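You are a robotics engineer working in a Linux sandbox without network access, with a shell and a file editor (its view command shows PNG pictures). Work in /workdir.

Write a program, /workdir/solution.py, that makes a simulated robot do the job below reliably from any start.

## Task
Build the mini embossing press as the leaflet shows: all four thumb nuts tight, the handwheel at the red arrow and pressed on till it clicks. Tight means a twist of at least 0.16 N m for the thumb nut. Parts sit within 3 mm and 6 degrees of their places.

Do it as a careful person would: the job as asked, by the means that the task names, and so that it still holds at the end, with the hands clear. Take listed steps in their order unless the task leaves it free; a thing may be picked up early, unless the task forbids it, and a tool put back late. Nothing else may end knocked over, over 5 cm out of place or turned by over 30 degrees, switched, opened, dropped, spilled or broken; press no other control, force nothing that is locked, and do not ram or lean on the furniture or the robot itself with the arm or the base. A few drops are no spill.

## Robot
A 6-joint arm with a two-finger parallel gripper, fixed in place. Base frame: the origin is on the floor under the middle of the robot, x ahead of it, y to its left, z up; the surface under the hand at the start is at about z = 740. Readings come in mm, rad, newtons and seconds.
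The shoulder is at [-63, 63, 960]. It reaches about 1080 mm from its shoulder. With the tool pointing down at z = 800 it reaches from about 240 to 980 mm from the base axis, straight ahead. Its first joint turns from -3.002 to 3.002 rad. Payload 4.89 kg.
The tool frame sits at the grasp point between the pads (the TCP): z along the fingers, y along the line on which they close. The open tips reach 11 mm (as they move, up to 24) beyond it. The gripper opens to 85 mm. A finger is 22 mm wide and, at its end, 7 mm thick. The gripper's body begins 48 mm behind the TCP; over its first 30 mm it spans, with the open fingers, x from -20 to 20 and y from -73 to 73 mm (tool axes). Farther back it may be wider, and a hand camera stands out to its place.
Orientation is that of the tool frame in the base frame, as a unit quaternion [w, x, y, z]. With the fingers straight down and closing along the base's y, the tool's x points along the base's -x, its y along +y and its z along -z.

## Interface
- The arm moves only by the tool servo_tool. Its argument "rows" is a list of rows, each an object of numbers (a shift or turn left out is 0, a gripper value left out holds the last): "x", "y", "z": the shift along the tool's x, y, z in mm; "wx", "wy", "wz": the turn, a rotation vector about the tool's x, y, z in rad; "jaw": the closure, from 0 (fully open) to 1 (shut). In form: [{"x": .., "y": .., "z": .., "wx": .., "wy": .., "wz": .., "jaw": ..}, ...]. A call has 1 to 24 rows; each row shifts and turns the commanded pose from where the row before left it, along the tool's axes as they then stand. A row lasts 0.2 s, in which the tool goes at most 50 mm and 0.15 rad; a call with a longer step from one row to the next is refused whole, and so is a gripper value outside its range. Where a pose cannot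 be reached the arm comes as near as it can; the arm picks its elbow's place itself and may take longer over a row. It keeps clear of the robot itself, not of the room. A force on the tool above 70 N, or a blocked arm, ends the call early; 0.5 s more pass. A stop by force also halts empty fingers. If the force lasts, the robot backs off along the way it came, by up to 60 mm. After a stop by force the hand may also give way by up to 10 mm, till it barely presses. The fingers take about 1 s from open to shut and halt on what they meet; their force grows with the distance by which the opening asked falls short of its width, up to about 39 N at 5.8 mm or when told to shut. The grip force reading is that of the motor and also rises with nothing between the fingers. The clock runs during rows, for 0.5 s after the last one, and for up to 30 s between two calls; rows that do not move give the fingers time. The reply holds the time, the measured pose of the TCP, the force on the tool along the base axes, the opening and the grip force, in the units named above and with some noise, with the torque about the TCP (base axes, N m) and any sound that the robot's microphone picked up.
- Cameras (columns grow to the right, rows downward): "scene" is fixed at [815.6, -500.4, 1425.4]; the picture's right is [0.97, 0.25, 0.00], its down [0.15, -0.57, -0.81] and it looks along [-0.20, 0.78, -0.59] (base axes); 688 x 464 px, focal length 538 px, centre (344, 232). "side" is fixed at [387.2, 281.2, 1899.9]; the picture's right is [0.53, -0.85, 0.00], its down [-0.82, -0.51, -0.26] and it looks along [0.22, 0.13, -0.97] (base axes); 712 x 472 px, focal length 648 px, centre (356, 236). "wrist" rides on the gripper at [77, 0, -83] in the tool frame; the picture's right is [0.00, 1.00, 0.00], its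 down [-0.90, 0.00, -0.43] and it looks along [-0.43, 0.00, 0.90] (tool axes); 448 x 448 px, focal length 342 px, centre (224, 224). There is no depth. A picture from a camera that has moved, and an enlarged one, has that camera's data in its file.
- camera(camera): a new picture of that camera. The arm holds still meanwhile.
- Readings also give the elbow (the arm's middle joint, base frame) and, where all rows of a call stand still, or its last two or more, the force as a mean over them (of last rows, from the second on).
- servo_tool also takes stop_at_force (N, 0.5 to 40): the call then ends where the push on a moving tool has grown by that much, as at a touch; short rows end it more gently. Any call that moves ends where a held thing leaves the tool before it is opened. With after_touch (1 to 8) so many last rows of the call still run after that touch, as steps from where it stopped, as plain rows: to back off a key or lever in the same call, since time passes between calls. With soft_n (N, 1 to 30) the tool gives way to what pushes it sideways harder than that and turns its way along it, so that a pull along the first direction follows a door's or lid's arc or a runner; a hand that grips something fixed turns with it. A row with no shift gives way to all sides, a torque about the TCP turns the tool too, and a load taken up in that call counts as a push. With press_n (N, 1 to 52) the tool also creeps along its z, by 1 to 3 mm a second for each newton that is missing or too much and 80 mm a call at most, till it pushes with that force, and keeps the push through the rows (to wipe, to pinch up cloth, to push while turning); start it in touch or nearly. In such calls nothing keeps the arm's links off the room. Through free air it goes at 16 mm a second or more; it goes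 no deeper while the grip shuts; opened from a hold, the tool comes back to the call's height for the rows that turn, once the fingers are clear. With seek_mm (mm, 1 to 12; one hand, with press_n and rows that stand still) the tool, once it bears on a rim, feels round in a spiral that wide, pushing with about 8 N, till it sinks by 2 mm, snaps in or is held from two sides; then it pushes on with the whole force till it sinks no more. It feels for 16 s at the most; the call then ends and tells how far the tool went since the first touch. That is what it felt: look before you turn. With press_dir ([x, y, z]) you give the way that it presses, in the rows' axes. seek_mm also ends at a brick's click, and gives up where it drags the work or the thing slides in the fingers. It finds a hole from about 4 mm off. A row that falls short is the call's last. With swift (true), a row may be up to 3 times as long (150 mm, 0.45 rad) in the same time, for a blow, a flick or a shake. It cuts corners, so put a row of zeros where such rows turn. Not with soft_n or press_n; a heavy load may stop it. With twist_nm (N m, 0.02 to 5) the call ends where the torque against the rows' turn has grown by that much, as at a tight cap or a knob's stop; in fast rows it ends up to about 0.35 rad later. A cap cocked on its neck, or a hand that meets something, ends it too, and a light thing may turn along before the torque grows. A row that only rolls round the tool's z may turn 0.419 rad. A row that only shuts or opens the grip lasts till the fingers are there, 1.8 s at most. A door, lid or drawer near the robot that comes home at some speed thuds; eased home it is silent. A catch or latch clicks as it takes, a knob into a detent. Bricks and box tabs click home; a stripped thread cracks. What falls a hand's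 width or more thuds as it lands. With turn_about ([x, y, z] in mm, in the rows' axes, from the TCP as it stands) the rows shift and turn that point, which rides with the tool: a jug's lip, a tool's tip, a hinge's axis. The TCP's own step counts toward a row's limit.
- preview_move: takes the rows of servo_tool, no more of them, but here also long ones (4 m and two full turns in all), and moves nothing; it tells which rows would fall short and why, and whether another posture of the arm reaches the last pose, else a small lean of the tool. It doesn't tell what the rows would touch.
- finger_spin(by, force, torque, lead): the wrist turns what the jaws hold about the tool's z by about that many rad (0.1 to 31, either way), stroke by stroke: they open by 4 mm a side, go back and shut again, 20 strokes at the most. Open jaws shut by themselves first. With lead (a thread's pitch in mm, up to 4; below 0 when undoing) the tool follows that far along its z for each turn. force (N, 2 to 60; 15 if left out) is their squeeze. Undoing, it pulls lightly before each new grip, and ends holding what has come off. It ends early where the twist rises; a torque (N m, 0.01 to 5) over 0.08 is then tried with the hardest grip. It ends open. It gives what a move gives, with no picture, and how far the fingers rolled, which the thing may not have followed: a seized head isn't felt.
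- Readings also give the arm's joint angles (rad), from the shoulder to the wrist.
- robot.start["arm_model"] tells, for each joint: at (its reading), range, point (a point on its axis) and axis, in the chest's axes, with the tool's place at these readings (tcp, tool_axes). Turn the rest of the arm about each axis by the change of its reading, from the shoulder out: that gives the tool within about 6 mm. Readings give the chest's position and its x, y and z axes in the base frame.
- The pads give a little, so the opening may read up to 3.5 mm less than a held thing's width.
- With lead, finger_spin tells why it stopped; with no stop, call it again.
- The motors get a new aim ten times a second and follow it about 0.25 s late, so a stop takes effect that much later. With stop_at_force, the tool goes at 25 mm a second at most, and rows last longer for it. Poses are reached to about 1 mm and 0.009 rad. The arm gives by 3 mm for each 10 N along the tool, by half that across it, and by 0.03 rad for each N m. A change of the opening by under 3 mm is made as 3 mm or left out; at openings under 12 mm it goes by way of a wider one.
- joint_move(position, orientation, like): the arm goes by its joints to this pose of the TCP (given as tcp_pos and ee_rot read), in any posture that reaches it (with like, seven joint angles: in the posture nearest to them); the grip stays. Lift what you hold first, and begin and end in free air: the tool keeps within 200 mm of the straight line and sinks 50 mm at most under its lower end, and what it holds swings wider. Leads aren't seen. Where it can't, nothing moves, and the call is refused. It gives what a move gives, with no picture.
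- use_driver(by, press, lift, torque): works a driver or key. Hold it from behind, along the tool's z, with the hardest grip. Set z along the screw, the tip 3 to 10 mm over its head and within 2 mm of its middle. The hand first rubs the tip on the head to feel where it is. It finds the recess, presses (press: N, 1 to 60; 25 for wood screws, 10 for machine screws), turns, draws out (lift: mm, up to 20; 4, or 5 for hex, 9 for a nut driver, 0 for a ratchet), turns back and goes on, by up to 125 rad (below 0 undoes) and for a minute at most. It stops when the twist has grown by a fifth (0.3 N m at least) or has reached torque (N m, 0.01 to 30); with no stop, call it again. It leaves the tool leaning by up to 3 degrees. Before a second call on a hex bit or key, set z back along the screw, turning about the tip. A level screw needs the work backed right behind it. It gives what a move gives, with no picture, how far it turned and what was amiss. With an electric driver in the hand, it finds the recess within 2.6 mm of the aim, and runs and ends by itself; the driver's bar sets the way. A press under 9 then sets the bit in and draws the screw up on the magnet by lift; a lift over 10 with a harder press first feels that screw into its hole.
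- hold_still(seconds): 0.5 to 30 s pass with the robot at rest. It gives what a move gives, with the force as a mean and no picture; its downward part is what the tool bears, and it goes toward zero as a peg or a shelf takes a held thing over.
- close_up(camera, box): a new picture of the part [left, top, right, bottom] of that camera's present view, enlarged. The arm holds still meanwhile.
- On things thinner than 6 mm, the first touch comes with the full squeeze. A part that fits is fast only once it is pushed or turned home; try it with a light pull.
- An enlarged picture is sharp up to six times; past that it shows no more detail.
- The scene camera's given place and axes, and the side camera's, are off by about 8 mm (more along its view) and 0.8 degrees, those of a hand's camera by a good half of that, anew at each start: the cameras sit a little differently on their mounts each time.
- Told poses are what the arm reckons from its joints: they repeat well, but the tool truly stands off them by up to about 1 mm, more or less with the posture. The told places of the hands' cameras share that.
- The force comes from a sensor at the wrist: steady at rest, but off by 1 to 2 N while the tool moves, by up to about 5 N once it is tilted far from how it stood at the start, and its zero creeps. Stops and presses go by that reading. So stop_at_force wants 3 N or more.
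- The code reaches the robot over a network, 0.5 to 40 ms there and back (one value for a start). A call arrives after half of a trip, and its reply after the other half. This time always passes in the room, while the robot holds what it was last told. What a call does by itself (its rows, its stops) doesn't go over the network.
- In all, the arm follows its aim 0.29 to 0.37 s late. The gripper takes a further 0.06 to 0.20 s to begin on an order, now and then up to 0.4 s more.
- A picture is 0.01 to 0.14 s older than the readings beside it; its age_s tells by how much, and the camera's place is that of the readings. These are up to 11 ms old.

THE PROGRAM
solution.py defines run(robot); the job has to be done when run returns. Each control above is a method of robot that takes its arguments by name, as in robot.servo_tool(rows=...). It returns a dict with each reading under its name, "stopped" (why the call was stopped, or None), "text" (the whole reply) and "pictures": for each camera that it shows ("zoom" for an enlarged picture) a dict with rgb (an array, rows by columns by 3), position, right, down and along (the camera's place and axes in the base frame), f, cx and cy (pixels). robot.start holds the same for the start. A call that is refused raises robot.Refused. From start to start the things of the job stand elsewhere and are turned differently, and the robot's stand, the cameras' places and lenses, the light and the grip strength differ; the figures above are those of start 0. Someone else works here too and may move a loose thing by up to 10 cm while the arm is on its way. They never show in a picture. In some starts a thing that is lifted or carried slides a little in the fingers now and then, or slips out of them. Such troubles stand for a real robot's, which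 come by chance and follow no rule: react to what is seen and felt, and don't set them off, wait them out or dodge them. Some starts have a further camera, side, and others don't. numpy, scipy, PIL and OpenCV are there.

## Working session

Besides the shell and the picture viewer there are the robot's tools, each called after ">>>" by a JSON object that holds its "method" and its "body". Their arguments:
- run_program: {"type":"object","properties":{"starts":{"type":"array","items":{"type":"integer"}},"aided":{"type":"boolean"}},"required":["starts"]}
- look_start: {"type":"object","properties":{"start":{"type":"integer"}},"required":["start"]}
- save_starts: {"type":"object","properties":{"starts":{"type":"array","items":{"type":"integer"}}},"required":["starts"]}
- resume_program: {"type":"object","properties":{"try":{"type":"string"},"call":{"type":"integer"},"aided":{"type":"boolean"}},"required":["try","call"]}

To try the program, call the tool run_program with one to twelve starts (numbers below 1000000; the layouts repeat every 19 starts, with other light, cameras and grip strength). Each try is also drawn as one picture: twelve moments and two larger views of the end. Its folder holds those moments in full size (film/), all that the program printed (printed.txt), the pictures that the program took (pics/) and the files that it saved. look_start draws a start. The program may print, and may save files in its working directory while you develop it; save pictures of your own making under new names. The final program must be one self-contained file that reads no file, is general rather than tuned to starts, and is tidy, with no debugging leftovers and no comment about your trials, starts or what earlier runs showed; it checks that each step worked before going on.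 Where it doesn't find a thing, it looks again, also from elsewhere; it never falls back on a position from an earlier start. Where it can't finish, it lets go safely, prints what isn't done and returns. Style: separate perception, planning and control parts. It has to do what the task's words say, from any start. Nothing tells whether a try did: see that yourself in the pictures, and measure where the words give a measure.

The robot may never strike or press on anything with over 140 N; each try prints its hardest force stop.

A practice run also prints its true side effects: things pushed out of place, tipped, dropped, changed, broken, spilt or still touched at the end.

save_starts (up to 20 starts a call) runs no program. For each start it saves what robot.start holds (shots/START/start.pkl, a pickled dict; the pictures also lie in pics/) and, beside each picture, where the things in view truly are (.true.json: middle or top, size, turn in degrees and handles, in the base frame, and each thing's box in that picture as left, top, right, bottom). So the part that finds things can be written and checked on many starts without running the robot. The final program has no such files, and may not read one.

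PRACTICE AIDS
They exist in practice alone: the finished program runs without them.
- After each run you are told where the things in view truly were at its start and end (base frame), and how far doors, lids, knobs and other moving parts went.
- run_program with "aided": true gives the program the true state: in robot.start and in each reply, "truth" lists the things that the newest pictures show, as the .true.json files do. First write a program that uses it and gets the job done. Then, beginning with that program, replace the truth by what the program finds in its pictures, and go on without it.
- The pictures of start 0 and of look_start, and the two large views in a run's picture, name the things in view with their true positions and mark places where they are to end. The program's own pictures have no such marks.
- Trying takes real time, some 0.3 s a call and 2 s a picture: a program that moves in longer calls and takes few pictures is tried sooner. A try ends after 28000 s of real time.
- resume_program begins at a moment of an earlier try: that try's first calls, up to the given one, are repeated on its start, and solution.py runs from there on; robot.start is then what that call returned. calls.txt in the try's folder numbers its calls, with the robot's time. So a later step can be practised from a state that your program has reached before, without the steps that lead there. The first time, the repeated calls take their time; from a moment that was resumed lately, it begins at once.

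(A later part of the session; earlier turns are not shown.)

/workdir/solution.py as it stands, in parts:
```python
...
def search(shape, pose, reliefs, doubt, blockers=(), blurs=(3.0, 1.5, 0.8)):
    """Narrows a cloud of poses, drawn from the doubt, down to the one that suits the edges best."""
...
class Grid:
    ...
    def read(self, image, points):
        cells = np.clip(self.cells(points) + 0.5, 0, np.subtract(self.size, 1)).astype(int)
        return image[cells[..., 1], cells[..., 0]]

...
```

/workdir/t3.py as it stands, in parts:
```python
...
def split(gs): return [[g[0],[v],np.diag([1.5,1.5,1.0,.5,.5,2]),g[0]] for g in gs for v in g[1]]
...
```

```bash
cd /workdir && cat src/24_find.py
```

```text
class Grid:
    """Square cells over a level rectangle."""

    CELL = 2.0

    def __init__(self, low, high):
        self.low = np.asarray(low[:2], float)
        self.size = tuple(int(n) for n in (np.asarray(high[:2]) - self.low) / self.CELL + 1)

    def places(self):
        return (np.dstack(np.mgrid[:self.size[1], :self.size[0]][::-1]) * self.CELL + self.low).astype(np.float32)

    def cells(self, points):
        return (np.asarray(points)[..., :2] - self.low) / self.CELL

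    def read(self, image, points):
        cells = np.clip(self.cells(points) + 0.5, 0, np.subtract(self.size, 1)).astype(int)
        return image[cells[..., 1], cells[..., 0]]

    def filled(self, points):
        """The mask of the convex hull of these points."""
        hull = cv2.convexHull(np.round(self.cells(points)).astype(np.int32))
        return cv2.fillConvexPoly(np.zeros(self.size[::-1], np.uint8), hull, 1) > 0

    def flatten(self, view, image, height):
        """The picture as it would look from straight above if all in it lay at that height."""
        lens = np.array([[view.focal, 0, view.centre[0]], [0, view.focal, view.centre[1]], [0, 0, 1]])
        plane = np.array([[self.CELL, 0, self.low[0]], [0, self.CELL, self.low[1]], [0, 0, height], [0, 0, 1]])
        return cv2.warpPerspective(image, lens @ inv(view.pose)[:3] @ plane, self.size,
                                   flags=cv2.INTER_LINEAR | cv2.WARP_INVERSE_MAP)

    def cover(self, views, masks, colours, height):
        """The share of the views in which each cell has these colours, and the number that see it."""
        total = sum(self.flatten(v, np.dstack([v.likeness(*colours) * m, m]), height) for v, m in zip(views, masks))
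        return total[..., 0] / np.maximum(total[..., 1], 0.5), total[..., 1]


def opened(mask, size):
    """The mask without whatever is narrower than this many cells."""
    disc = cv2.getStructuringElement(cv2.MORPH_ELLIPSE, (size, size))
    return cv2.morphologyEx(mask.astype(np.uint8), cv2.MORPH_OPEN, disc) > 0


def depth_in(mask):
    """How far each cell lies inside the mask."""
    return cv2.distanceTransform(mask.astype(np.uint8), cv2.DIST_L2, 5) * Grid.CELL


def blobs(mask, least):
    """The connected parts of the mask that have at least this area, largest first."""
    _, labels, stats, _ = cv2.connectedComponentsWithStats(mask.astype(np.uint8), connectivity=4)
    areas = stats[1:, cv2.CC_STAT_AREA] * Grid.CELL ** 2
    return [labels == k + 1 for k in np.argsort(-areas) if areas[k] >= least]


def unhidden(view, things):
    """1 where neither the hand nor one of the things shows."""
    mask = view.clear
    for thing in things:
        mask = mask * (1 - view.silhouette(thing.shape, thing.pose, 1 + 2.5 * min(view.scale(thing.centre), 4)))
    return mask


def bodies_before(thing, views, things):
    """The bodies of those other things that may hide this one in a view."""
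    def in_line(other):
        for view in views:
            here, there = thing.centre - view.eye, other.centre - view.eye
            if norm(unit(here) - unit(there)) < thing.shape.radius / norm(here) + other.shape.radius / norm(there):
                return True
        return False

    return [body for other in things if other is not thing and in_line(other) for body in other.shape.solid.moved(other.pose)]


def share_seen(thing, view, blockers):
    """How much of the thing's surface that faces the camera is in the picture and unhidden."""
    points = apply(thing.pose, thing.shape.skin[::1 + len(thing.shape.skin) // 150])
    seen = view.inside(view.project(points))
    blockers = view.hand_bodies() + list(blockers)
    if blockers and seen.any():
        seen &= ~Solid(blockers).hides(points + 3 * unit(view.eye - points), view.eye)
    return seen.mean()


def best_views(thing, views, things, least=0.6, count=3):
    """Up to that many views from different places that show the thing well."""
    rated = []
    for view in views:
        if view.inside(view.project(thing.centre)):
            share = share_seen(thing, view, bodies_before(thing, [view], things))
            rated.append((share ** 3 * np.sqrt(view.scale(thing.centre)) * (share >= least), view))
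    chosen = []
    for worth, view in sorted(rated, key=lambda pair: -pair[0]):
        if worth > 0 and len(chosen) < count and all(norm(view.eye - other.eye) > 30 for other in chosen):
            chosen.append(view)
    return chosen


def colouring(thing, views, colours):
    """The area of the thing's silhouettes that has these colours, and the area that has not."""
    areas = np.zeros(2)
    for view in views:
        shown = view.likeness(*colours)[view.silhouette(thing.shape, thing.pose) * view.clear > 0]
        areas += np.array([shown.sum(), len(shown) - shown.sum()]) / view.scale(thing.centre) ** 2
    return areas


def turned_to_mark(thing, views):
    """The pose turned about its own axis so that the kind's coloured mark lies where the pictures show it."""
    point, colour, step = thing.kind.mark
    poses = [thing.pose @ frame(about(Z, angle)) for angle in range(0, 360, step)]
    points, shown = np.array([apply(pose, point) for pose in poses]), 0
    for view in views:
        blurred = cv2.GaussianBlur(view.likeness(colour) * view.clear, (0, 0), 2 * min(view.scale(thing.centre), 5))
        shown = shown + sample(blurred, view.project(points)[None], cv2.BORDER_CONSTANT)[0]
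    return poses[np.argmax(shown)]


def lies_level(thing):
    return thing.kind is BASE or thing.kind.axis is X and abs(thing.pose[2, 0]) < 0.02


def doubt_of(thing, shift, turn):
    """The doubt about a thing at rest. The base stands level at a known height, and so does a level roller."""
    turn = min(turn, 25 * turn / thing.shape.radius)
    return (shift, shift, 0.3, 0.05, 0.05, turn) if lies_level(thing) else (shift, shift, shift, turn, turn, turn)


def locate(thing, views, things, doubt, axes=AXES, reliefs=None):
    """Fits a thing whose pose is known up to the doubt: mm along, and degrees about, these axes."""
    shape, kind, blockers = thing.shape, thing.kind, bodies_before(thing, views, things)
    reliefs, colours = {} if reliefs is None else reliefs, None if kind.shiny else kind.colours
    for view in views:
        if (view, colours) not in reliefs:
            reliefs[view, colours] = Relief(view, thing.centre, shape.radius + 10 + 3 * max(doubt[:3]), colours)
    root = np.kron(np.eye(2), axes) * doubt
    pose = search(shape, thing.pose, [reliefs[view, colours] for view in views], root, blockers)
    if kind.mark and shape is kind.shape and doubt[5] > 3:
        pose = turned_to_mark(Thing(kind, pose, shape), views)
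    prior = thing.pose if kind.axis is None else spun_towards(thing.pose, kind.axis, pose)
    return refine(shape, pose, views, root, prior if norm(turn_of(prior @ inv(pose))) < 90 else pose, blockers, colours)


def relocate(thing, views, things, doubts, axes=AXES):
    """Fits with ever wider doubts till the fit is good; a wider one counts only if it is clearly better."""
    best = None
    for doubt in doubts:
        if best is None or best.support < 0.62:
            fit = locate(thing, views, things, doubt, axes)
            trace("    relocate", round(fit.length), np.round(step_between(thing.pose, fit.pose), 1), round(fit.support, 2), level=1 if best else 9)
            best = fit if best is None or fit.support > best.support + 0.1 and fit.length > 0.6 * best.length else best
    return best


def which_roller(thing, views):
    """The roller with these journals, told by where a shaft shows beyond them; None if there are no journals."""
    def shaft(pose, first, last):
        side = unit(np.cross(Z, pose[:3, 0]))
        lines = np.array([[apply(pose, x * X) + y * side for x in np.linspace(first, last, 9)] for y in (0, -12, 12)])
        shown = [sample(view.likeness(*GREY) * view.clear, view.project(lines), cv2.BORDER_CONSTANT).mean(1) for view in views]
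        return max(middle - np.mean(flanks) for middle, *flanks in shown)

    ends = [thing.pose @ frame(turn) for turn in HALF_TURN]
    trace("  shaft", [round(float(shaft(pose, *span)), 2) for pose in ends for span in ((62, 72), (84, 100))], level=2)
    if min(shaft(pose, 62, 72) for pose in ends) < 0.25:
        return None
    pose = max(ends, key=lambda pose: shaft(pose, 84, 100))
    return Thing(LONG, pose) if shaft(pose, 84, 100) > 0.4 else thing


def upright(up):
    """The turn that makes this direction in a thing point up."""
    return about(X, 180) if up[2] < -0.999 else Rotation.align_vectors([Z], [up])[0].as_matrix()


@functools.lru_cache(maxsize=None)
def stencils(kind):
    """For each way to rest and each half circle of headings: turns, and filters that answer to the footprint."""
    half, result = int(kind.shape.radius / Grid.CELL) + 7, []
    grid = Grid(np.full(2, -half * Grid.CELL), np.full(2, half * Grid.CELL))
    for rest in map(upright, kind.ups):
        same = kind.mark or any(np.allclose(rest @ alike, about(Z, 180) @ rest, atol=0.01) for alike in kind.alike)
        for first in (0,) if same else (0, 180):
            result.append([])
            for heading in np.arange(first, first + 180, min(15, 300 / kind.shape.radius)):
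                turn = about(Z, heading) @ rest
                inside = np.any([grid.filled((corners - kind.shape.middle) @ turn.T) for corners in kind.shape.corners], axis=0)
                ring = abs(depth_in(~inside) - 7) < 4
                result[-1].append((turn, (inside / inside.sum() - ring / ring.sum()).astype(np.float32)))
    return result


def guesses(kinds, grid, cover, blob, ground):
    """Parts of these kinds, resting at that height, that would give the blob, each after its rating; best first."""
    rows, columns = np.nonzero(blob)
    top, left = max(rows.min() - 40, 0), max(columns.min() - 40, 0)
    window = np.s_[top:rows.max() + 41, left:columns.max() + 41]
    cover, near, result = cover[window], depth_in(~blob[window]) < 12, []
    for kind in kinds:
        for family in stencils(kind):
            answers = [(cv2.filter2D(cover, -1, stencil, borderType=cv2.BORDER_CONSTANT) * near, turn) for turn, stencil in family]
            answer, turn = max(answers, key=lambda pair: pair[0].max())
            row, column = np.unravel_index(answer.argmax(), answer.shape)
            middle = np.r_[grid.places[top + row, left + column], ground - ((kind.shape.hull - kind.shape.middle) @ turn[2]).min()]
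            result.append((answer.max(), Thing(kind, frame(turn, middle - turn @ kind.shape.middle))))
    result.sort(key=lambda pair: -pair[0])
    return [(answer, thing) for answer, thing in result if answer > max(0.3, 0.65 * result[0][0])]


def roller_rivals(guess, ground):
    """A roller mirrors its surroundings, which blurs its height; so it is tried level on either ground, and aslant."""
    low, high = (shifted(guess.pose, (height - np.mean(ground)) * Z) for height in ground)
    poses = low, high, high @ frame(about(Y, 8)), high @ frame(about(Y, -8))
    return [Thing(kind, pose @ frame(turn)) for pose in poses for kind, turn in zip((IDLE, LONG, LONG), (AXES, *HALF_TURN))]


def trials(guess, views):
    """The doubts with which to fit a guess: as lying flat, and as leaning on something. None if its colour is amiss."""
    right, wrong = colouring(guess, views, guess.kind.colours)
    shift, turn = max(5, guess.shape.radius / 11), min(15, 450 / guess.shape.radius)
    if right < 0.7 * wrong:
        return []
    if lies_level(guess):
        return [(shift, shift, 5 if guess.kind is BASE else 0.3, 0.05, 0.05, turn)]
    return [(shift, shift, 5, tilt, tilt, turn) for tilt in (1.0, 0.8 * turn)]


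def worth_of(thing, fit, views, ground):
    """How well edges and colours bear out a fit, with the ground in that range of heights; 0 where they do not."""
    kind = thing.kind
    right, wrong = colouring(thing, views, kind.colours)
    lowest = apply(fit.pose, thing.shape.hull)[:, 2].min()
    afloat = abs(lowest - np.clip(lowest, ground[0], ground[1] + kind.stand))
    least, leeway = (0.42, 20) if kind is BASE else (0.4 if kind.shiny else 0.52, 10)
    trace("  guess", kind.name, np.round(thing.centre), np.round(fit.pose[2, :3], 2), round(fit.support, 2), round(fit.length), round(right), round(wrong), round(afloat), level=2)
    if fit.support < least or right < 1.2 * wrong or afloat > leeway or kind.tint and colouring(thing, views, kind.tint)[0] < 0.2 * right:
        return 0.0
    edges = fit.length * (fit.support - 0.38)
    return (edges + (right - 2 * wrong) / 25) / (1 + (afloat / 8) ** 2)


def recognise(candidates, views, things, ground, least_seen=0.75):
    """The worth of the rival guess that the views bear out best, and that guess as fitted; or 0 and None."""
    views, reliefs, best, most = best_views(candidates[0], views, things, least_seen), {}, None, 0
    for guess in candidates if views else []:
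        for doubt in trials(guess, views):
            fit = locate(guess, views, things, doubt, reliefs=reliefs)
            thing = Thing(guess.kind, fit.pose, guess.shape)
            worth = worth_of(thing, fit, views, ground)
            if worth > most:
                best, most = thing, worth
    return most, best


def marks_of(kinds, grid, cover):
    """The blobs of the cover that are large enough for a part of these kinds."""
    least = 0.3 * min((family[0][1] > 0).sum() for kind in kinds for family in stencils(kind)) * Grid.CELL ** 2
    return blobs(opened(cover > 0.5, 4), least)


def shown_height(kinds):
    """How far above its ground such a part is widest in pictures from above."""
    return 16 if BASE in kinds else 1.2 * np.mean([kind.shape.middle[2] - kind.shape.hull[:, 2].min() for kind in kinds])


def find(kinds, views, things, grid, area, ground, hints=(), like=None):
    """Yields the parts of these similar kinds that rest in that range of heights and are not among the things.

    Hints are parts as they were seen before; they compete with the new guesses.
    """
    kinds, area, things = [kind for kind in kinds if kind is not LONG], area.copy(), list(things)
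    floor = np.mean(ground) + kinds[0].stand
    for _ in range(12):
        cover = grid.cover(views, [unhidden(view, things) for view in views], kinds[0].hue, floor + shown_height(kinds))[0]
        for blob in marks_of(kinds, grid, cover * area):
            candidates = [Thing(guess.kind, guess.pose, like and like.shape) for _, guess in guesses(kinds, grid, cover, blob, floor)]
            if candidates and IDLE in kinds:
                candidates = roller_rivals(candidates[0], ground)
            candidates += [hint for hint in hints if candidates and norm(hint.centre - candidates[0].centre) < 30]
            thing = recognise(candidates, views, things, ground)[1] if candidates else None
            if thing and IDLE in kinds:
                thing = which_roller(Thing(IDLE, thing.pose), best_views(candidates[0], views, things, 0.75))
            if thing and grid.read(area, thing.centre):
                things.append(thing)
                yield thing
                break
            area &= ~blob
        else:
            return


def leanings(thing):
    """The thing as it is, and leaning to each side."""
    angle = min(28, 1200 / thing.shape.radius)
    axes = thing.pose[:3, :3].T[np.argsort(abs(thing.pose[2, :3]))[:2]]
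    turns = [AXES] + [about(axis, side * angle) for axis in axes for side in (1, -1)]
    if thing.kind.axis is X:
        turns = [about(unit(np.cross(Z, thing.pose[:3, 0])), slope) for slope in (2, -2, 9, -9, 18, -18)]
    return [Thing(thing.kind, frame(turn, thing.centre - turn @ thing.centre) @ thing.pose) for turn in turns]


def find_astray(kind, views, pieces, grid, area, level, hints):
    """Parts of the kind that may lie at any height and aslant, on or between the pieces; likeliest first."""
    colours, rated, found = kind.tint or kind.hue, [], []
    alike = [piece for piece in pieces if np.subtract(*colouring(piece, views, colours)) > 0]
    masks = [unhidden(view, alike) for view in views]
    for floor in level + np.arange(0, 130, 12):
        cover, count = grid.cover(views, masks, colours, floor + shown_height([kind]))
        cover *= np.minimum(count / min(len(views), 2), 1)
        for blob in marks_of([kind], grid, cover * area)[:3]:
            rated += guesses([kind], grid, cover, blob, floor)
    for guess in list(hints) + [guess for _, guess in sorted(rated, key=lambda pair: -pair[0])[:10]]:
        found.append(recognise(leanings(guess), views, pieces, (level, level + 150), 0.45))
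    return [thing for _, thing in sorted(found, key=lambda pair: -pair[0]) if thing]
```

```bash
cd /workdir && cat src/26_world.py src/40_kin.py src/50_arm.py
```

```text
class Site:
    """A map of what is not a part: the table, its mats, the leaflet, other clutter and the walls."""

    LEAFLET_HEIGHT, LEAFLET_DEPTH, LEAFLET_SLOPE = 275, 200, np.tan(np.radians(60))

    def __init__(self, views, things, level):
        self.grid = grid = Grid((-500, -900), (1500, 1300))
        self.level = level = round(16 * level) / 16
        masks = [unhidden(view, things) for view in views]
        wood, seen = grid.cover(views, masks, ("wood",), level)
        tops = self.groups(opened(wood > (0.6 if len(views) > 2 else 0.4), 29), 10)
        if not tops:
            raise Setback("the table is not in sight")
        top = np.concatenate(tops)
        table, low, high = grid.filled(top), top.min(0), top.max(0)
        self.area = (depth_in(table) > 10) & (norm(grid.places, axis=2) < 1230)
        self.extent = (low + high) / 2, max(high - low) / 2
        self.heights = np.full(table.shape, level, np.float32)
        mats = self.add_mats(opened(grid.cover(views, masks, ("mat",), level + MAT_THICKNESS)[0] > 0.5, 4) & (depth_in(table) > 12))

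        foreign = cv2.blur(grid.cover(views, masks, NOT_GROUND, level)[0], (9, 9)) > 0.5
        for blob in blobs(opened(table & ndimage.binary_fill_holes(foreign), 31), 0):
            if max(cv2.minAreaRect(grid.places[blob])[1]) > 320:
                self.add_leaflet(grid.places[blob])
            else:
                self.heights = np.maximum(self.heights, level + np.minimum(2 * depth_in(blob), 150))

        plain = np.where(mats, wood < 0.5, (wood > 0.5) | (seen < 0.5)) & (depth_in(table) > 20)
        self.even = ~opened(~plain, 4) & (self.heights == level + MAT_THICKNESS * mats)
        robot = [350 * towards(heading)[:2] for heading in range(0, 360, 15)]
        self.indoors = depth_in(grid.filled(np.r_[top, robot]))
        self.heights = cv2.dilate(self.heights, np.ones((3, 3), np.uint8))

    def groups(self, mask, gap):
        """The places of the mask's cells, grouped over gaps of twice this width; largest first."""
        return [self.grid.places[blob & mask] for blob in blobs(depth_in(~mask) < gap, 15000)]

    def add_mats(self, brown):
        mats = np.zeros_like(brown)
        for places in self.groups(brown, 20):
            rectangle = cv2.minAreaRect(places)
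            if min(rectangle[1]) > 120:
                mats |= self.grid.filled(cv2.boxPoints(rectangle))
        self.heights[mats] += MAT_THICKNESS
        return mats

    def add_leaflet(self, places):
        """The leaflet leans back from its straight foot, which faces the robot."""
        def straightness(heading):
            depths = places @ towards(heading)[:2]
            return np.sum(depths < depths.min() + 8)

        turn = about(Z, max(heading_of(places.mean(0)) + np.arange(-45, 45, 0.5), key=straightness))[:2, :2]
        depths, sideways = (places @ turn).T
        behind, along = np.moveaxis(self.grid.places @ turn - [np.percentile(depths, 0.5), 0], -1, 0)
        front = sideways[depths < depths.min() + 40]
        under = (along > front.min() - 10) & (along < front.max() + 10) & (behind > -5)
        rise = np.minimum((behind + 5) * self.LEAFLET_SLOPE, self.LEAFLET_HEIGHT) * (under & (behind < self.LEAFLET_DEPTH))
        self.heights = np.maximum(self.heights, self.level + rise)
        self.area &= ~ndimage.binary_dilation(under, iterations=4)

    def admit(self, point):
        """Notes that there is no wall around this place of the hand."""
        self.indoors = np.maximum(self.indoors, 150 - norm(self.grid.places - point[:2], axis=2))

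    def ground(self, points):
        return self.grid.read(self.heights, points)

    def clearance(self, points):
        """About how far the points stay from the walls and from all that stands on the table."""
        ground = self.ground(points)
        flat = ground <= self.level + MAT_THICKNESS
        return np.minimum((points[..., 2] - ground) * np.where(flat, 2, 0.5), self.grid.read(self.indoors, points) - 5)


class World:
    """All that is known of the table: the site, the loose parts, and the press as far as it is built."""

    def __init__(self):
        self.site, self.press, self.loose, self.fitted = None, None, [], []
        self.press_lost, self.blocked = False, []

    @property
    def things(self):
        return self.loose + ([self.press] if self.press else [])

    @property
    def pieces(self):
        """The loose parts, the base and the fitted parts, each by itself."""
        return self.loose + [Thing(BASE, self.press.pose)] + [Thing(part.kind, self.press.pose @ part.pose) for part in self.fitted]

    @property
    def ground(self):
        return self.site.level, self.site.level + MAT_THICKNESS

    def lacking(self, kind):
        """How many parts of the kind the press still lacks."""
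        return len(kind.seat.places) - sum(thing.kind is kind for thing in self.fitted)

    def missing(self):
        """The kinds of which a part is neither fitted nor in sight."""
        return [kind for kind in ORDER if sum(thing.kind is kind for thing in self.loose) < self.lacking(kind)]

    def due(self):
        """The kind to be fitted next, or None; a place that another part covers already is passed over."""
        fitted = [thing.kind for thing in self.fitted]
        return next((kind for kind in ORDER if self.lacking(kind) and COVERS.get(kind) not in fitted), None)

    def fit_on(self, kind, pose):
        """Notes that a part now sits on the base, at this pose in the base's axes."""
        self.fitted.append(Thing(kind, pose))
        self.press.shape = self.press.shape.carrying(kind.shape, pose)

    def loosen(self, part, pose):
        """Notes that a fitted part has come loose and lies at this pose."""
        others, self.fitted, self.press.shape = [other for other in self.fitted if other is not part], [], BASE.shape
        for other in others:
            self.fit_on(other.kind, other.pose)
        self.loose.append(Thing(part.kind, pose))

    def window(self, centre, reach):
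        grid = Grid(centre[:2] - reach, centre[:2] + reach)
        return grid, self.site.grid.read(self.site.area, grid.places)

    def find_press(self, views, centre, reach):
        """Searches for the press. Fitted parts may hide its arrow; then it counts as turned by as little as can be."""
        ground = (self.site.level,) * 2
        found = next(find((BASE,), views, self.loose, *self.window(centre, reach), ground, like=self.press), None)
        if found and self.fitted and found.pose[:3, 0] @ self.press.pose[:3, 0] < 0:
            found.pose = found.pose @ frame(HALF_TURN[1])
        self.press = found or self.press
        return bool(found)

    def confirm(self, thing, views):
        """Fits a known thing anew; tells whether it is still there, or None where the views do not show it."""
        views = best_views(thing, views, self.things, 0.4 if thing is self.press else 0.65)
        if not views:
            return None
        fit = locate(thing, views, self.things, doubt_of(thing, 2, 6))
        trace("  confirm", thing.kind.name, np.round(step_between(thing.pose, fit.pose), 1), round(fit.support, 2), level=2)
        if fit.support > 0.45:
            thing.pose = fit.pose
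        return bool(fit.support > 0.45)

    def update(self, views, centre, reach, doubted=()):
        """Brings what is known of the loose parts around the centre up to date; doubted ones must be found anew."""
        there = self.confirm(self.press, views)
        if there is not None or self.press_lost:
            self.press_lost = not (there or self.find_press(views, self.press.centre, max(reach, 260)))
        verdicts = [(thing, self.confirm(thing, views)) for thing in self.loose]
        self.loose = [thing for thing, there in verdicts if there is None or there and thing not in doubted]
        grid, area = self.window(centre, reach)
        for kinds in LOOKALIKES:
            hints = [thing for thing in doubted if thing not in self.loose and thing.kind in kinds]
            for thing in find(kinds, views, self.things, grid, area, self.ground, hints):
                self.loose.append(thing)
                if thing.kind.axis is X:
                    self.lay_level(thing, views)

    def rests(self, thing):
        """Whether the thing bears on the ground or on another thing, and is not inside of one."""
        points = apply(thing.pose, np.r_[[thing.shape.middle], thing.shape.skin])
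        gaps = np.min([piece.shape.solid.distance(apply(inv(piece.pose), points)) for piece in self.pieces], axis=0)
        return gaps[0] > -4.5 and min(gaps.min(), (points[:, 2] - self.site.ground(points)).min() - thing.kind.stand) < 4

    def add_astray(self, kind, views, centre, reach, hints=()):
        """Searches the views thoroughly for one more part of the kind, wherever it has come to rest."""
        found = find_astray(kind, views, self.pieces, *self.window(centre, reach), self.site.level, hints) if views else []
        self.loose += list(itertools.islice(filter(self.rests, found), 1))
        trace("  astray", kind.name, [(np.round(t.centre), np.round(t.pose[2, :3], 2), self.rests(t)) for t in found[:1]])

    def unseated(self, views):
        """Those fitted parts which no post holds that the views show off their seats, each with its present pose."""
        pieces, result = self.pieces, []
        for part, piece in zip(self.fitted, pieces[len(self.loose) + 1:]):
            shown = best_views(piece, views, pieces, 0.25) if part.kind in COVERS else []
            if shown:
                pose = piece.pose
                fit = relocate(piece, shown, pieces, ((3, 2, 4, 3, 6, 2), (5, 5, 6, 5, 6, 5)), pose[:3, :3])
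                now = fit.pose if part.kind.axis is None else spun_towards(fit.pose, part.kind.axis, pose)
                rise = (apply(now, part.shape.hull) - apply(pose, part.shape.hull))[:, 2].max()
                trace("  table", part.kind.name[:4], len(shown), np.round(step_between(pose, now), 1), round(rise, 1), round(fit.support, 2))
                if fit.support > 0.55 and rise > (4 if part.kind.shiny else 3):
                    result.append((part, now))
        return result

    def lay_level(self, roller, views):
        """The ground beneath a roller tells its height better than its picture does."""
        height = self.site.ground(roller.centre) + roller.shape.hull[:, 2].max()
        if abs(roller.pose[2, 0]) < 0.06 and roller.centre[2] < height + 6 and height < self.ground[1] + 16:
            roller.pose = frame(about(Z, heading_of(roller.pose[:, 0])), np.r_[roller.pose[:2, 3], height])
            views = best_views(roller, views, self.things, 0.5)
            roller.pose = locate(roller, views, self.things, doubt_of(roller, 4, 6)).pose if views else roller.pose
# ======================================================================================
# Planning
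# ======================================================================================

class Kinematics:
    """Closed-form kinematics of the arm in its elbow-up posture."""

    LOWER_HALF = np.array([-Z] + [towards(heading) * np.cos(dip) - Z * np.sin(dip)
                                  for heading in range(0, 360, 45) for dip in (0, 0.8)])

    def __init__(self, start):
        model = start["arm_model"]
        points, side = np.array(model["point"]), np.array(model["axis"][1])
        in_plane = points - np.outer(points @ side, side)
        self.origin = points[0] + start["chest position"]
        self.upper, self.fore = norm(in_plane[3] - in_plane[1]), norm(in_plane[4] - in_plane[3])
        self.offset = (points[5] - points[0]) @ side
        self.wrist = (points[5] - points[6]) @ model["axis"][5]
        self.hand = (model["tcp"] - points[5]) @ model["axis"][6]
        self.limits = np.delete(model["range"], 2, axis=0)

    def joints(self, pose):
        """The six joint angles (rad) for a tool pose; where it is out of reach, the elbow is stretched or folded."""
        centre = pose[:3, 3] - self.hand * pose[:3, 2] - self.origin
        radius = max(np.hypot(centre[0], centre[1]), self.offset + 1)
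        swing = np.arctan2(centre[1], centre[0]) - np.arcsin(self.offset / radius)
        m = about(Z, -np.degrees(swing)) @ pose[:3, :3] * [-1, 1, -1]
        dip = np.arctan2(m[0, 2], m[2, 2])
        out = np.sqrt(radius ** 2 - self.offset ** 2) - self.wrist * np.cos(dip)
        up = centre[2] + self.wrist * np.sin(dip)
        bend = np.clip((out ** 2 + up ** 2 - self.upper ** 2 - self.fore ** 2) / (2 * self.upper * self.fore), -1, 1)
        elbow = np.arccos(bend)
        lift = np.arctan2(out, up) - np.arctan2(self.fore * np.sin(elbow), self.upper + self.fore * bend)
        return np.array([swing, lift, elbow, lift + elbow - dip,
                         np.pi / 2 + np.arcsin(np.clip(m[1, 2], -1, 1)), -np.arctan2(m[1, 0], m[1, 1])])

    def polar(self, pose):
        """The pose's radius, heading and height as seen from the first joint."""
        place = pose[:3, 3] - self.origin
        return norm(place[:2]), heading_of(place), place[2]

    def orientation(self, q):
        angles = [q[1] + q[2] - q[3], np.pi / 2 - q[4], -q[5]]
        return about(Z, np.degrees(q[0])) @ Rotation.from_euler("YXZ", angles).as_matrix() * [-1, 1, -1]

    def reaches(self, pose, slack=1.0):
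        """Whether the pose keeps clear of joint stops, a stretched elbow, a folded wrist and the robot's body."""
        if self.polar(shifted(pose, -self.hand * pose[:3, 2]))[0] < self.offset + 120:
            return False
        q = self.joints(pose)
        inside = np.minimum(q - self.limits[:, 0], self.limits[:, 1] - q).min() > 0.03 + 0.07 * slack
        return bool(inside and q[1] > 0.04 * slack - 0.25 and q[2] > 0.15 + 0.12 * slack and np.sin(q[4]) > 0.4 + 0.1 * slack)

    def undersides(self, pose):
        """Points on the lower half of the wrist housings and the forearm."""
        q = self.joints(pose)
        out, side = towards(np.degrees(q[0])), towards(np.degrees(q[0]) + 90)
        dip = q[1] + q[2] - q[3]
        centre = pose[:3, 3] - self.hand * pose[:3, 2]
        first = centre - self.wrist * (np.cos(dip) * out - np.sin(dip) * Z)
        elbow = self.origin + self.upper * (np.sin(q[1]) * out + np.cos(q[1]) * Z)
        knots = [centre + 70 * pose[:3, 2], centre, first, first - self.offset * side, elbow]
        spine = np.concatenate([np.linspace(a, b, int(norm(b - a) / 40) + 2) for a, b in zip(knots, knots[1:])])
        return (spine[:, None] + 56 * self.LOWER_HALF).reshape(-1, 3)
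# ======================================================================================
# Control
# ======================================================================================

class Arm:
    """Moves the tool and the fingers, and keeps track of the commanded pose."""

    def __init__(self, robot):
        self.robot, self.reading = robot, robot.start
        self.aim, self.doubt = self.pose, 1.0
        self.clicked = False

    @property
    def pose(self):
        w, x, y, z = self.reading["ee_rot"]
        return frame(Rotation.from_quat([x, y, z, w]).as_matrix(), self.reading["tcp_pos"])

    @property
    def width(self):
        return self.reading["width"]

    @property
    def force(self):
        return np.array(self.reading.get("mean force", self.reading["wrist_force"]))

    def order(self, control, **arguments):
        """Calls one of the robot's controls; tells whether that ran to its end."""
        try:
            self.reading = reply = control(**arguments)
        except self.robot.Refused as refusal:
            self.aim = self.pose
            raise Setback(f"a move was refused ({refusal})") from refusal
        self.clicked |= any(line.startswith("heard") and ("snap" in line or "click" in line) for line in reply["text"].splitlines())
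        trace(*[line for line in reply["text"].splitlines() if line.startswith("heard")], level=1 if "heard" in reply["text"] else 9)
        if reply["stopped"] or "out of reach" in reply["text"]:
            trace("   stop:", reply["stopped"] or "reach", np.round(self.pose[:3, 3], 1), np.round(self.force, 1), self.width)
            self.aim, self.doubt = self.pose, 0.6
            if "left the tool" in str(reply["stopped"]):
                raise Setback("the part slipped out of the fingers")
            return False
        return True

    def follow(self, poses, settle=2, **options):
        """Runs through the poses, one row each, and settles there; tells whether it got to the last."""
        poses = list(poses) + [poses[-1]] * settle
        for first in range(0, len(poses), 24):
            rows = []
            for pose in poses[first:first + 24]:
                step = inv(self.aim) @ pose
                rows.append(dict(zip(("x", "y", "z", "wx", "wy", "wz"),
                                     map(float, np.r_[step[:3, 3], np.radians(turn_of(step))]))))
                self.aim, self.doubt = pose, self.doubt + 0.005 * norm(step[:3, 3])
            if not self.order(self.robot.servo_tool, rows=rows, **options):
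                return False
        return True

    def trust_reading(self):
        """In free air: blends the measured pose into the tracked command."""
        gain = self.doubt ** 2 / (self.doubt ** 2 + 0.3 ** 2)
        self.aim = frame(self.aim[:3, :3] if self.doubt < 0.8 else self.pose[:3, :3],
                         self.aim[:3, 3] + gain * (self.pose[:3, 3] - self.aim[:3, 3]))
        self.doubt = max(0.15, self.doubt * np.sqrt(1 - gain))

    def line(self, goal, stride=25.0, **options):
        """Goes straight to the goal in rows of about that stride."""
        step = step_between(self.aim, goal)
        count = int(max(1, norm(step[:3]) / stride, np.ceil(norm(step[3:]) / 8)))
        return self.follow([nudged(self.aim, step * (k + 1) / count) for k in range(count)], **options)

    def press(self, way, force, seek=None):
        """Pushes along the way with that force; with a seek width it also feels round for the hole."""
        options = {"seek_mm": seek} if seek else {}
        self.order(self.robot.servo_tool, rows=[{}] * (2 if seek else 10), press_n=float(force),
                   press_dir=(way @ self.aim[:3, :3]).tolist(), **options)
        self.aim, self.doubt = self.pose, 0.6

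    def grip(self, width):
        """Sets the opening; a width of zero grips with the full force."""
        self.order(self.robot.servo_tool, rows=[{"jaw": float(np.clip(1 - width / FULL_OPENING, 0, 1))}])

    def spin(self, **options):
        self.order(self.robot.finger_spin, **options)
        self.aim, self.doubt = self.pose, 0.6


class Eyes:
    """Takes pictures with the hand's camera."""

    def __init__(self, robot, arm):
        self.robot, self.arm = robot, arm
        self.first = robot.start["pictures"]["wrist"]
        self.mount = inv(arm.pose) @ camera_pose(self.first)
        self.calibration = Calibration()

    def view(self, picture, load=None):
        return View(picture, self.calibration, camera_pose(picture) @ inv(self.mount), self.arm.width, load)

    def look(self, past=None):
        """A new view, if need be past a part in the fingers."""
        return self.view(self.robot.camera(camera="wrist")["pictures"]["wrist"], past)

    def look_closely(self, centre, radius):
        """An enlarged view of the ball around the centre."""
        local = apply(inv(self.arm.pose @ self.mount @ self.calibration.error), centre)
        size, focal = len(self.first["rgb"]), self.first["f"]
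        half = np.clip(focal * radius / local[2], size / 12, size / 2)
        middle = np.clip(local[:2] / local[2] * focal + size / 2, half, size - half)
        box = [int(edge) for edge in (*(middle - half), *(middle + half))]
        return self.view(self.robot.close_up(camera="wrist", box=box)["pictures"]["zoom"])

    def overview(self):
        """The views of the fixed cameras at the start."""
        pictures = [picture for name, picture in self.robot.start["pictures"].items() if name != "wrist"]
        return [View(picture, Calibration(cast=colour_cast([picture]))) for picture in pictures]
```

```bash
cd /workdir && cat > lint.py <<'EOF'
import ast,re,collections
src=open('/workdir/solution.py').read(); tree=ast.parse(src)
names=collections.Counter()
for n in ast.walk(tree):
    if isinstance(n,ast.Name) and isinstance(n.ctx,ast.Load): names[n.id]+=1
    if isinstance(n,ast.Attribute) and isinstance(n.ctx,ast.Load): names[n.attr]+=1
for n in ast.walk(tree):
    if isinstance(n,(ast.FunctionDef,ast.ClassDef)) and not names[n.name] and not n.name.startswith('__'): print('unused def',n.name,n.lineno)
    if isinstance(n,ast.Attribute) and isinstance(n.ctx,ast.Store) and not names[n.attr]: print('unused attr',n.attr,n.lineno)
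    if isinstance(n,ast.AnnAssign) and not names[n.target.id]: print('unused field',n.target.id,n.lineno)
    if isinstance(n,ast.FunctionDef):
        loads={m.id for m in ast.walk(n) if isinstance(m,ast.Name) and isinstance(m.ctx,ast.Load)}
        stores={m.id for m in ast.walk(n) if isinstance(m,ast.Name) and isinstance(m.ctx,ast.Store)}|{a.arg for a in n.args.args}|{m.name for m in ast.walk(n) if isinstance(m,ast.ExceptHandler) and m.name}
        for s in stores-loads-{'_','self'}: print('unused local',s,'in',n.name,n.lineno)
for n in tree.body:
    if isinstance(n,ast.Assign):
        for m in ast.walk(n):
            if isinstance(m,ast.Name) and isinstance(m.ctx,ast.Store) and not names[m.id]: print('unused global',m.id)
L=src.split('\n')
print('lines',len(L),'>120:',sum(len(l)>120 for l in L),'>130:',sum(len(l)>130 for l in L),'max',max(map(len,L)))
print([ (i+1,l.strip()[:50]) for i,l in enumerate(L) if re.search(r'trace|TRACE|open\(|pickle|truth|start\s*\d',l)])
EOF
python lint.py; awk 'length>120{print FILENAME": "FNR": "length}' solution.py | wc -l
```

```text
unused local grid in marks_of 1040
unused local setback in views_from 1927
lines 2457 >120: 50 >130: 17 max 142
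[]
50
```

```bash
cd /workdir && for f in src/*.py; do awk -v f=$(basename $f) 'length>120 && $0 !~ /^ *trace\(/ {print substr(f,1,2)":"FNR":"$0}' $f; done
```

```text
10:92:        added[:, :12] = (added[:, :12].reshape(-1, 3) @ pose[:3, :3].T).reshape(-1, 12) + np.r_[pose[:3, 3], np.zeros(9)]
10:105:            grid = np.array(list(itertools.product(*map(np.linspace, low, high, ((high - low) / spacing + 2).astype(int)))))
12:76:LONG = Kind("long drive roller", roller_shape(True), GREY, GREY, ROLLER_GRIPS, Seat(((0, 0, 49.7),), 12, (100, 30), turns=ROLLS),
12:79:            Seat(((0, 45, 16), (0, -45, 16)), 12, (120, 24), 6, 0), (Z, -Z, unit(Y + 0.32 * Z), unit(X + 0.46 * Z)), HALF_TURN)
12:91:           NUT_GRIPS, Seat(tuple(POSTS + 116 * Z), 12.9, (70, 35), 7, steepest=5), (Z, towards(15), -Z), TWELFTHS, axis=Z)
20:135:    index = np.flatnonzero((facing.max(1) > 0) & (rim | (samples[:, 12] == 0) | (samples[:, 12] > 0.2) & (samples[:, 12] < 1.2)))
22:34:        matrix, vector, hits, total = map(sum, zip(*(equations(shape, pose, v, reach, blockers, colours) for v in views)))
22:80:        seen = ((inv(self.view.pose) @ poses)[:, :3].reshape(-1, 4).astype(np.float32) @ local.T).reshape(len(poses), 3, -1)
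22:83:        column, row = (np.clip(seen[:, k] * factor + offset[k], 0, maps.shape[1 - k] - 1).astype(np.int32) for k in (0, 1))
22:107:            scores = sum(relief.rate(line, pose, poses, blur) for relief, line in zip(reliefs, lines) if len(line.points))
24:74:    return [body for other in things if other is not thing and in_line(other) for body in other.shape.solid.moved(other.pose)]
24:162:        shown = [sample(view.likeness(*GREY) * view.clear, view.project(lines), cv2.BORDER_CONSTANT).mean(1) for view in views]
24:189:                inside = np.any([grid.filled((corners - kind.shape.middle) @ turn.T) for corners in kind.shape.corners], axis=0)
24:203:            answers = [(cv2.filter2D(cover, -1, stencil, borderType=cv2.BORDER_CONSTANT) * near, turn) for turn, stencil in family]
24:206:            middle = np.r_[grid.places[top + row, left + column], ground - ((kind.shape.hull - kind.shape.middle) @ turn[2]).min()]
24:216:    return [Thing(kind, pose @ frame(turn)) for pose in poses for kind, turn in zip((IDLE, LONG, LONG), (AXES, *HALF_TURN))]
24:238:    if fit.support < least or right < 1.2 * wrong or afloat > leeway or kind.tint and colouring(thing, views, kind.tint)[0] < 0.2 * right:
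24:265:    return 16 if BASE in kinds else 1.2 * np.mean([kind.shape.middle[2] - kind.shape.hull[:, 2].min() for kind in kinds])
24:276:        cover = grid.cover(views, [unhidden(view, things) for view in views], kinds[0].hue, floor + shown_height(kinds))[0]
24:278:            candidates = [Thing(guess.kind, guess.pose, like and like.shape) for _, guess in guesses(kinds, grid, cover, blob, floor)]
26:19:        mats = self.add_mats(opened(grid.cover(views, masks, ("mat",), level + MAT_THICKNESS)[0] > 0.5, 4) & (depth_in(table) > 12))
26:58:        rise = np.minimum((behind + 5) * self.LEAFLET_SLOPE, self.LEAFLET_HEIGHT) * (under & (behind < self.LEAFLET_DEPTH))
26:90:        return self.loose + [Thing(BASE, self.press.pose)] + [Thing(part.kind, self.press.pose @ part.pose) for part in self.fitted]
26:164:        return gaps[0] > -4.5 and min(gaps.min(), (points[:, 2] - self.site.ground(points)).min() - thing.kind.stand) < 4
26:168:        found = find_astray(kind, views, self.pieces, *self.window(centre, reach), self.site.level, hints) if views else []
40:52:        return bool(inside and q[1] > 0.04 * slack - 0.25 and q[2] > 0.15 + 0.12 * slack and np.sin(q[4]) > 0.4 + 0.1 * slack)
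42:46:            result.append(Grasp(inv(frame(np.column_stack([side * x, side * grip.across, z]), place)), grip.width, grip.cost))
42:90:                least = min(least, self.room_for(np.concatenate([apply(tool, points) for tool in tools]), things) - spare)
42:92:            least = min(least, self.room_for(np.concatenate([self.kinematics.undersides(tool) for tool in tools]), things))
42:157:        ways = [way for way in ways if room(*(shifted(start, run * way) for run in (6, 14, 24))) > min(room(start) - 1, 5)]
42:181:                rated.append((abs(slant - 24) / 10 + tilt_of(tool) / 25 + abs(self.kinematics.joints(tool) - here)[5], tool, sight))
42:207:        for heading, pitch, distance in ((-150, 0, 360), (-100, 25, 270), (-60, -20, 360), (-20, 0, 250), (0, -25, 330), (20, 20, 380),
42:208:                                         (60, -15, 260), (100, 25, 370), (150, 0, 260), (150, 25, 330), (90, 0, 300), (0, 5, 300)):
42:209:            options = [self.viewing(target, distance, pointing_down(outward + heading, pitch + change)) for change in (0, 12, -12, 24)]
42:263:                options.append(((tilt_of(tool) / 15) ** 2 + 3 / room + 0.1 * self.kinematics.joints(tool)[5] ** 2 + 2 * camera_low, goal))
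42:290:        cost = norm(places - near[:2], axis=1) + 4 * np.maximum(shape.radius + 45 - room, 0) + 2 * np.maximum(radius - 780, 0)
42:307:                if not then_fit or self.direct(self.picks(Thing(thing.kind, pose), things), [t for t in things if t is not self.world.press]):
42:335:                    pose = self.putting_down(thing, picks[index].grasp, up, spots[:10], things, 3 * (askew < 1 and aside is None))
42:355:        crowd = [other for other in neighbours if norm(other.centre - thing.centre) < thing.shape.radius + other.shape.radius + 30]
42:356:        return next(filter(None, (self.indirect(self.picks(other), thing.centre) for other in crowd if not picks)), None)
42:383:                strokes = (self.stroke(np.r_[(thing.centre - (back + gap) * way)[:2], height], (gap - 9 + distance) * way, thing, things, 7)
42:385:                stroke, moved = next(filter(None, strokes), None), Thing(thing.kind, shifted(thing.pose, distance * way))
50:33:        self.clicked |= any(line.startswith("heard") and ("snap" in line or "click" in line) for line in reply["text"].splitlines())
60:124:            views = self.views_of(centre, 300 + 40 * (self.searches % 3), 3, apart=35) if world.missing() and centre is not None else []
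60:140:        thing.pose = fit.pose if thing.kind.axis is None or thing.kind.axis is Z else spun_towards(fit.pose, X, thing.pose)
60:169:        free = arm.line(shifted(arm.aim, 8 * way), 2.5, settle=0, stop_at_force=14) and arm.line(shifted(arm.aim, 32 * way), 10)
60:186:        fit = relocate(Thing(kind, view.tool @ load.pose, load.shape), [view], self.world.things, doubts, view.tool[:3, :3])
60:344:            centred = frame(pointing_down(heading_of(-arm.aim[:, 0])), seated + (tips + tip_reach(self.grasp.width)) * Z)
60:377:        goals = [frame(turn, place) for place in self.planner.free_places(kind) for turn in kind.seat.turns or kind.alike]
60:469:    candidates = sorted((thing for thing in world.loose if thing.kind is kind), key=lambda thing: norm(thing.centre - world.press.centre))
```

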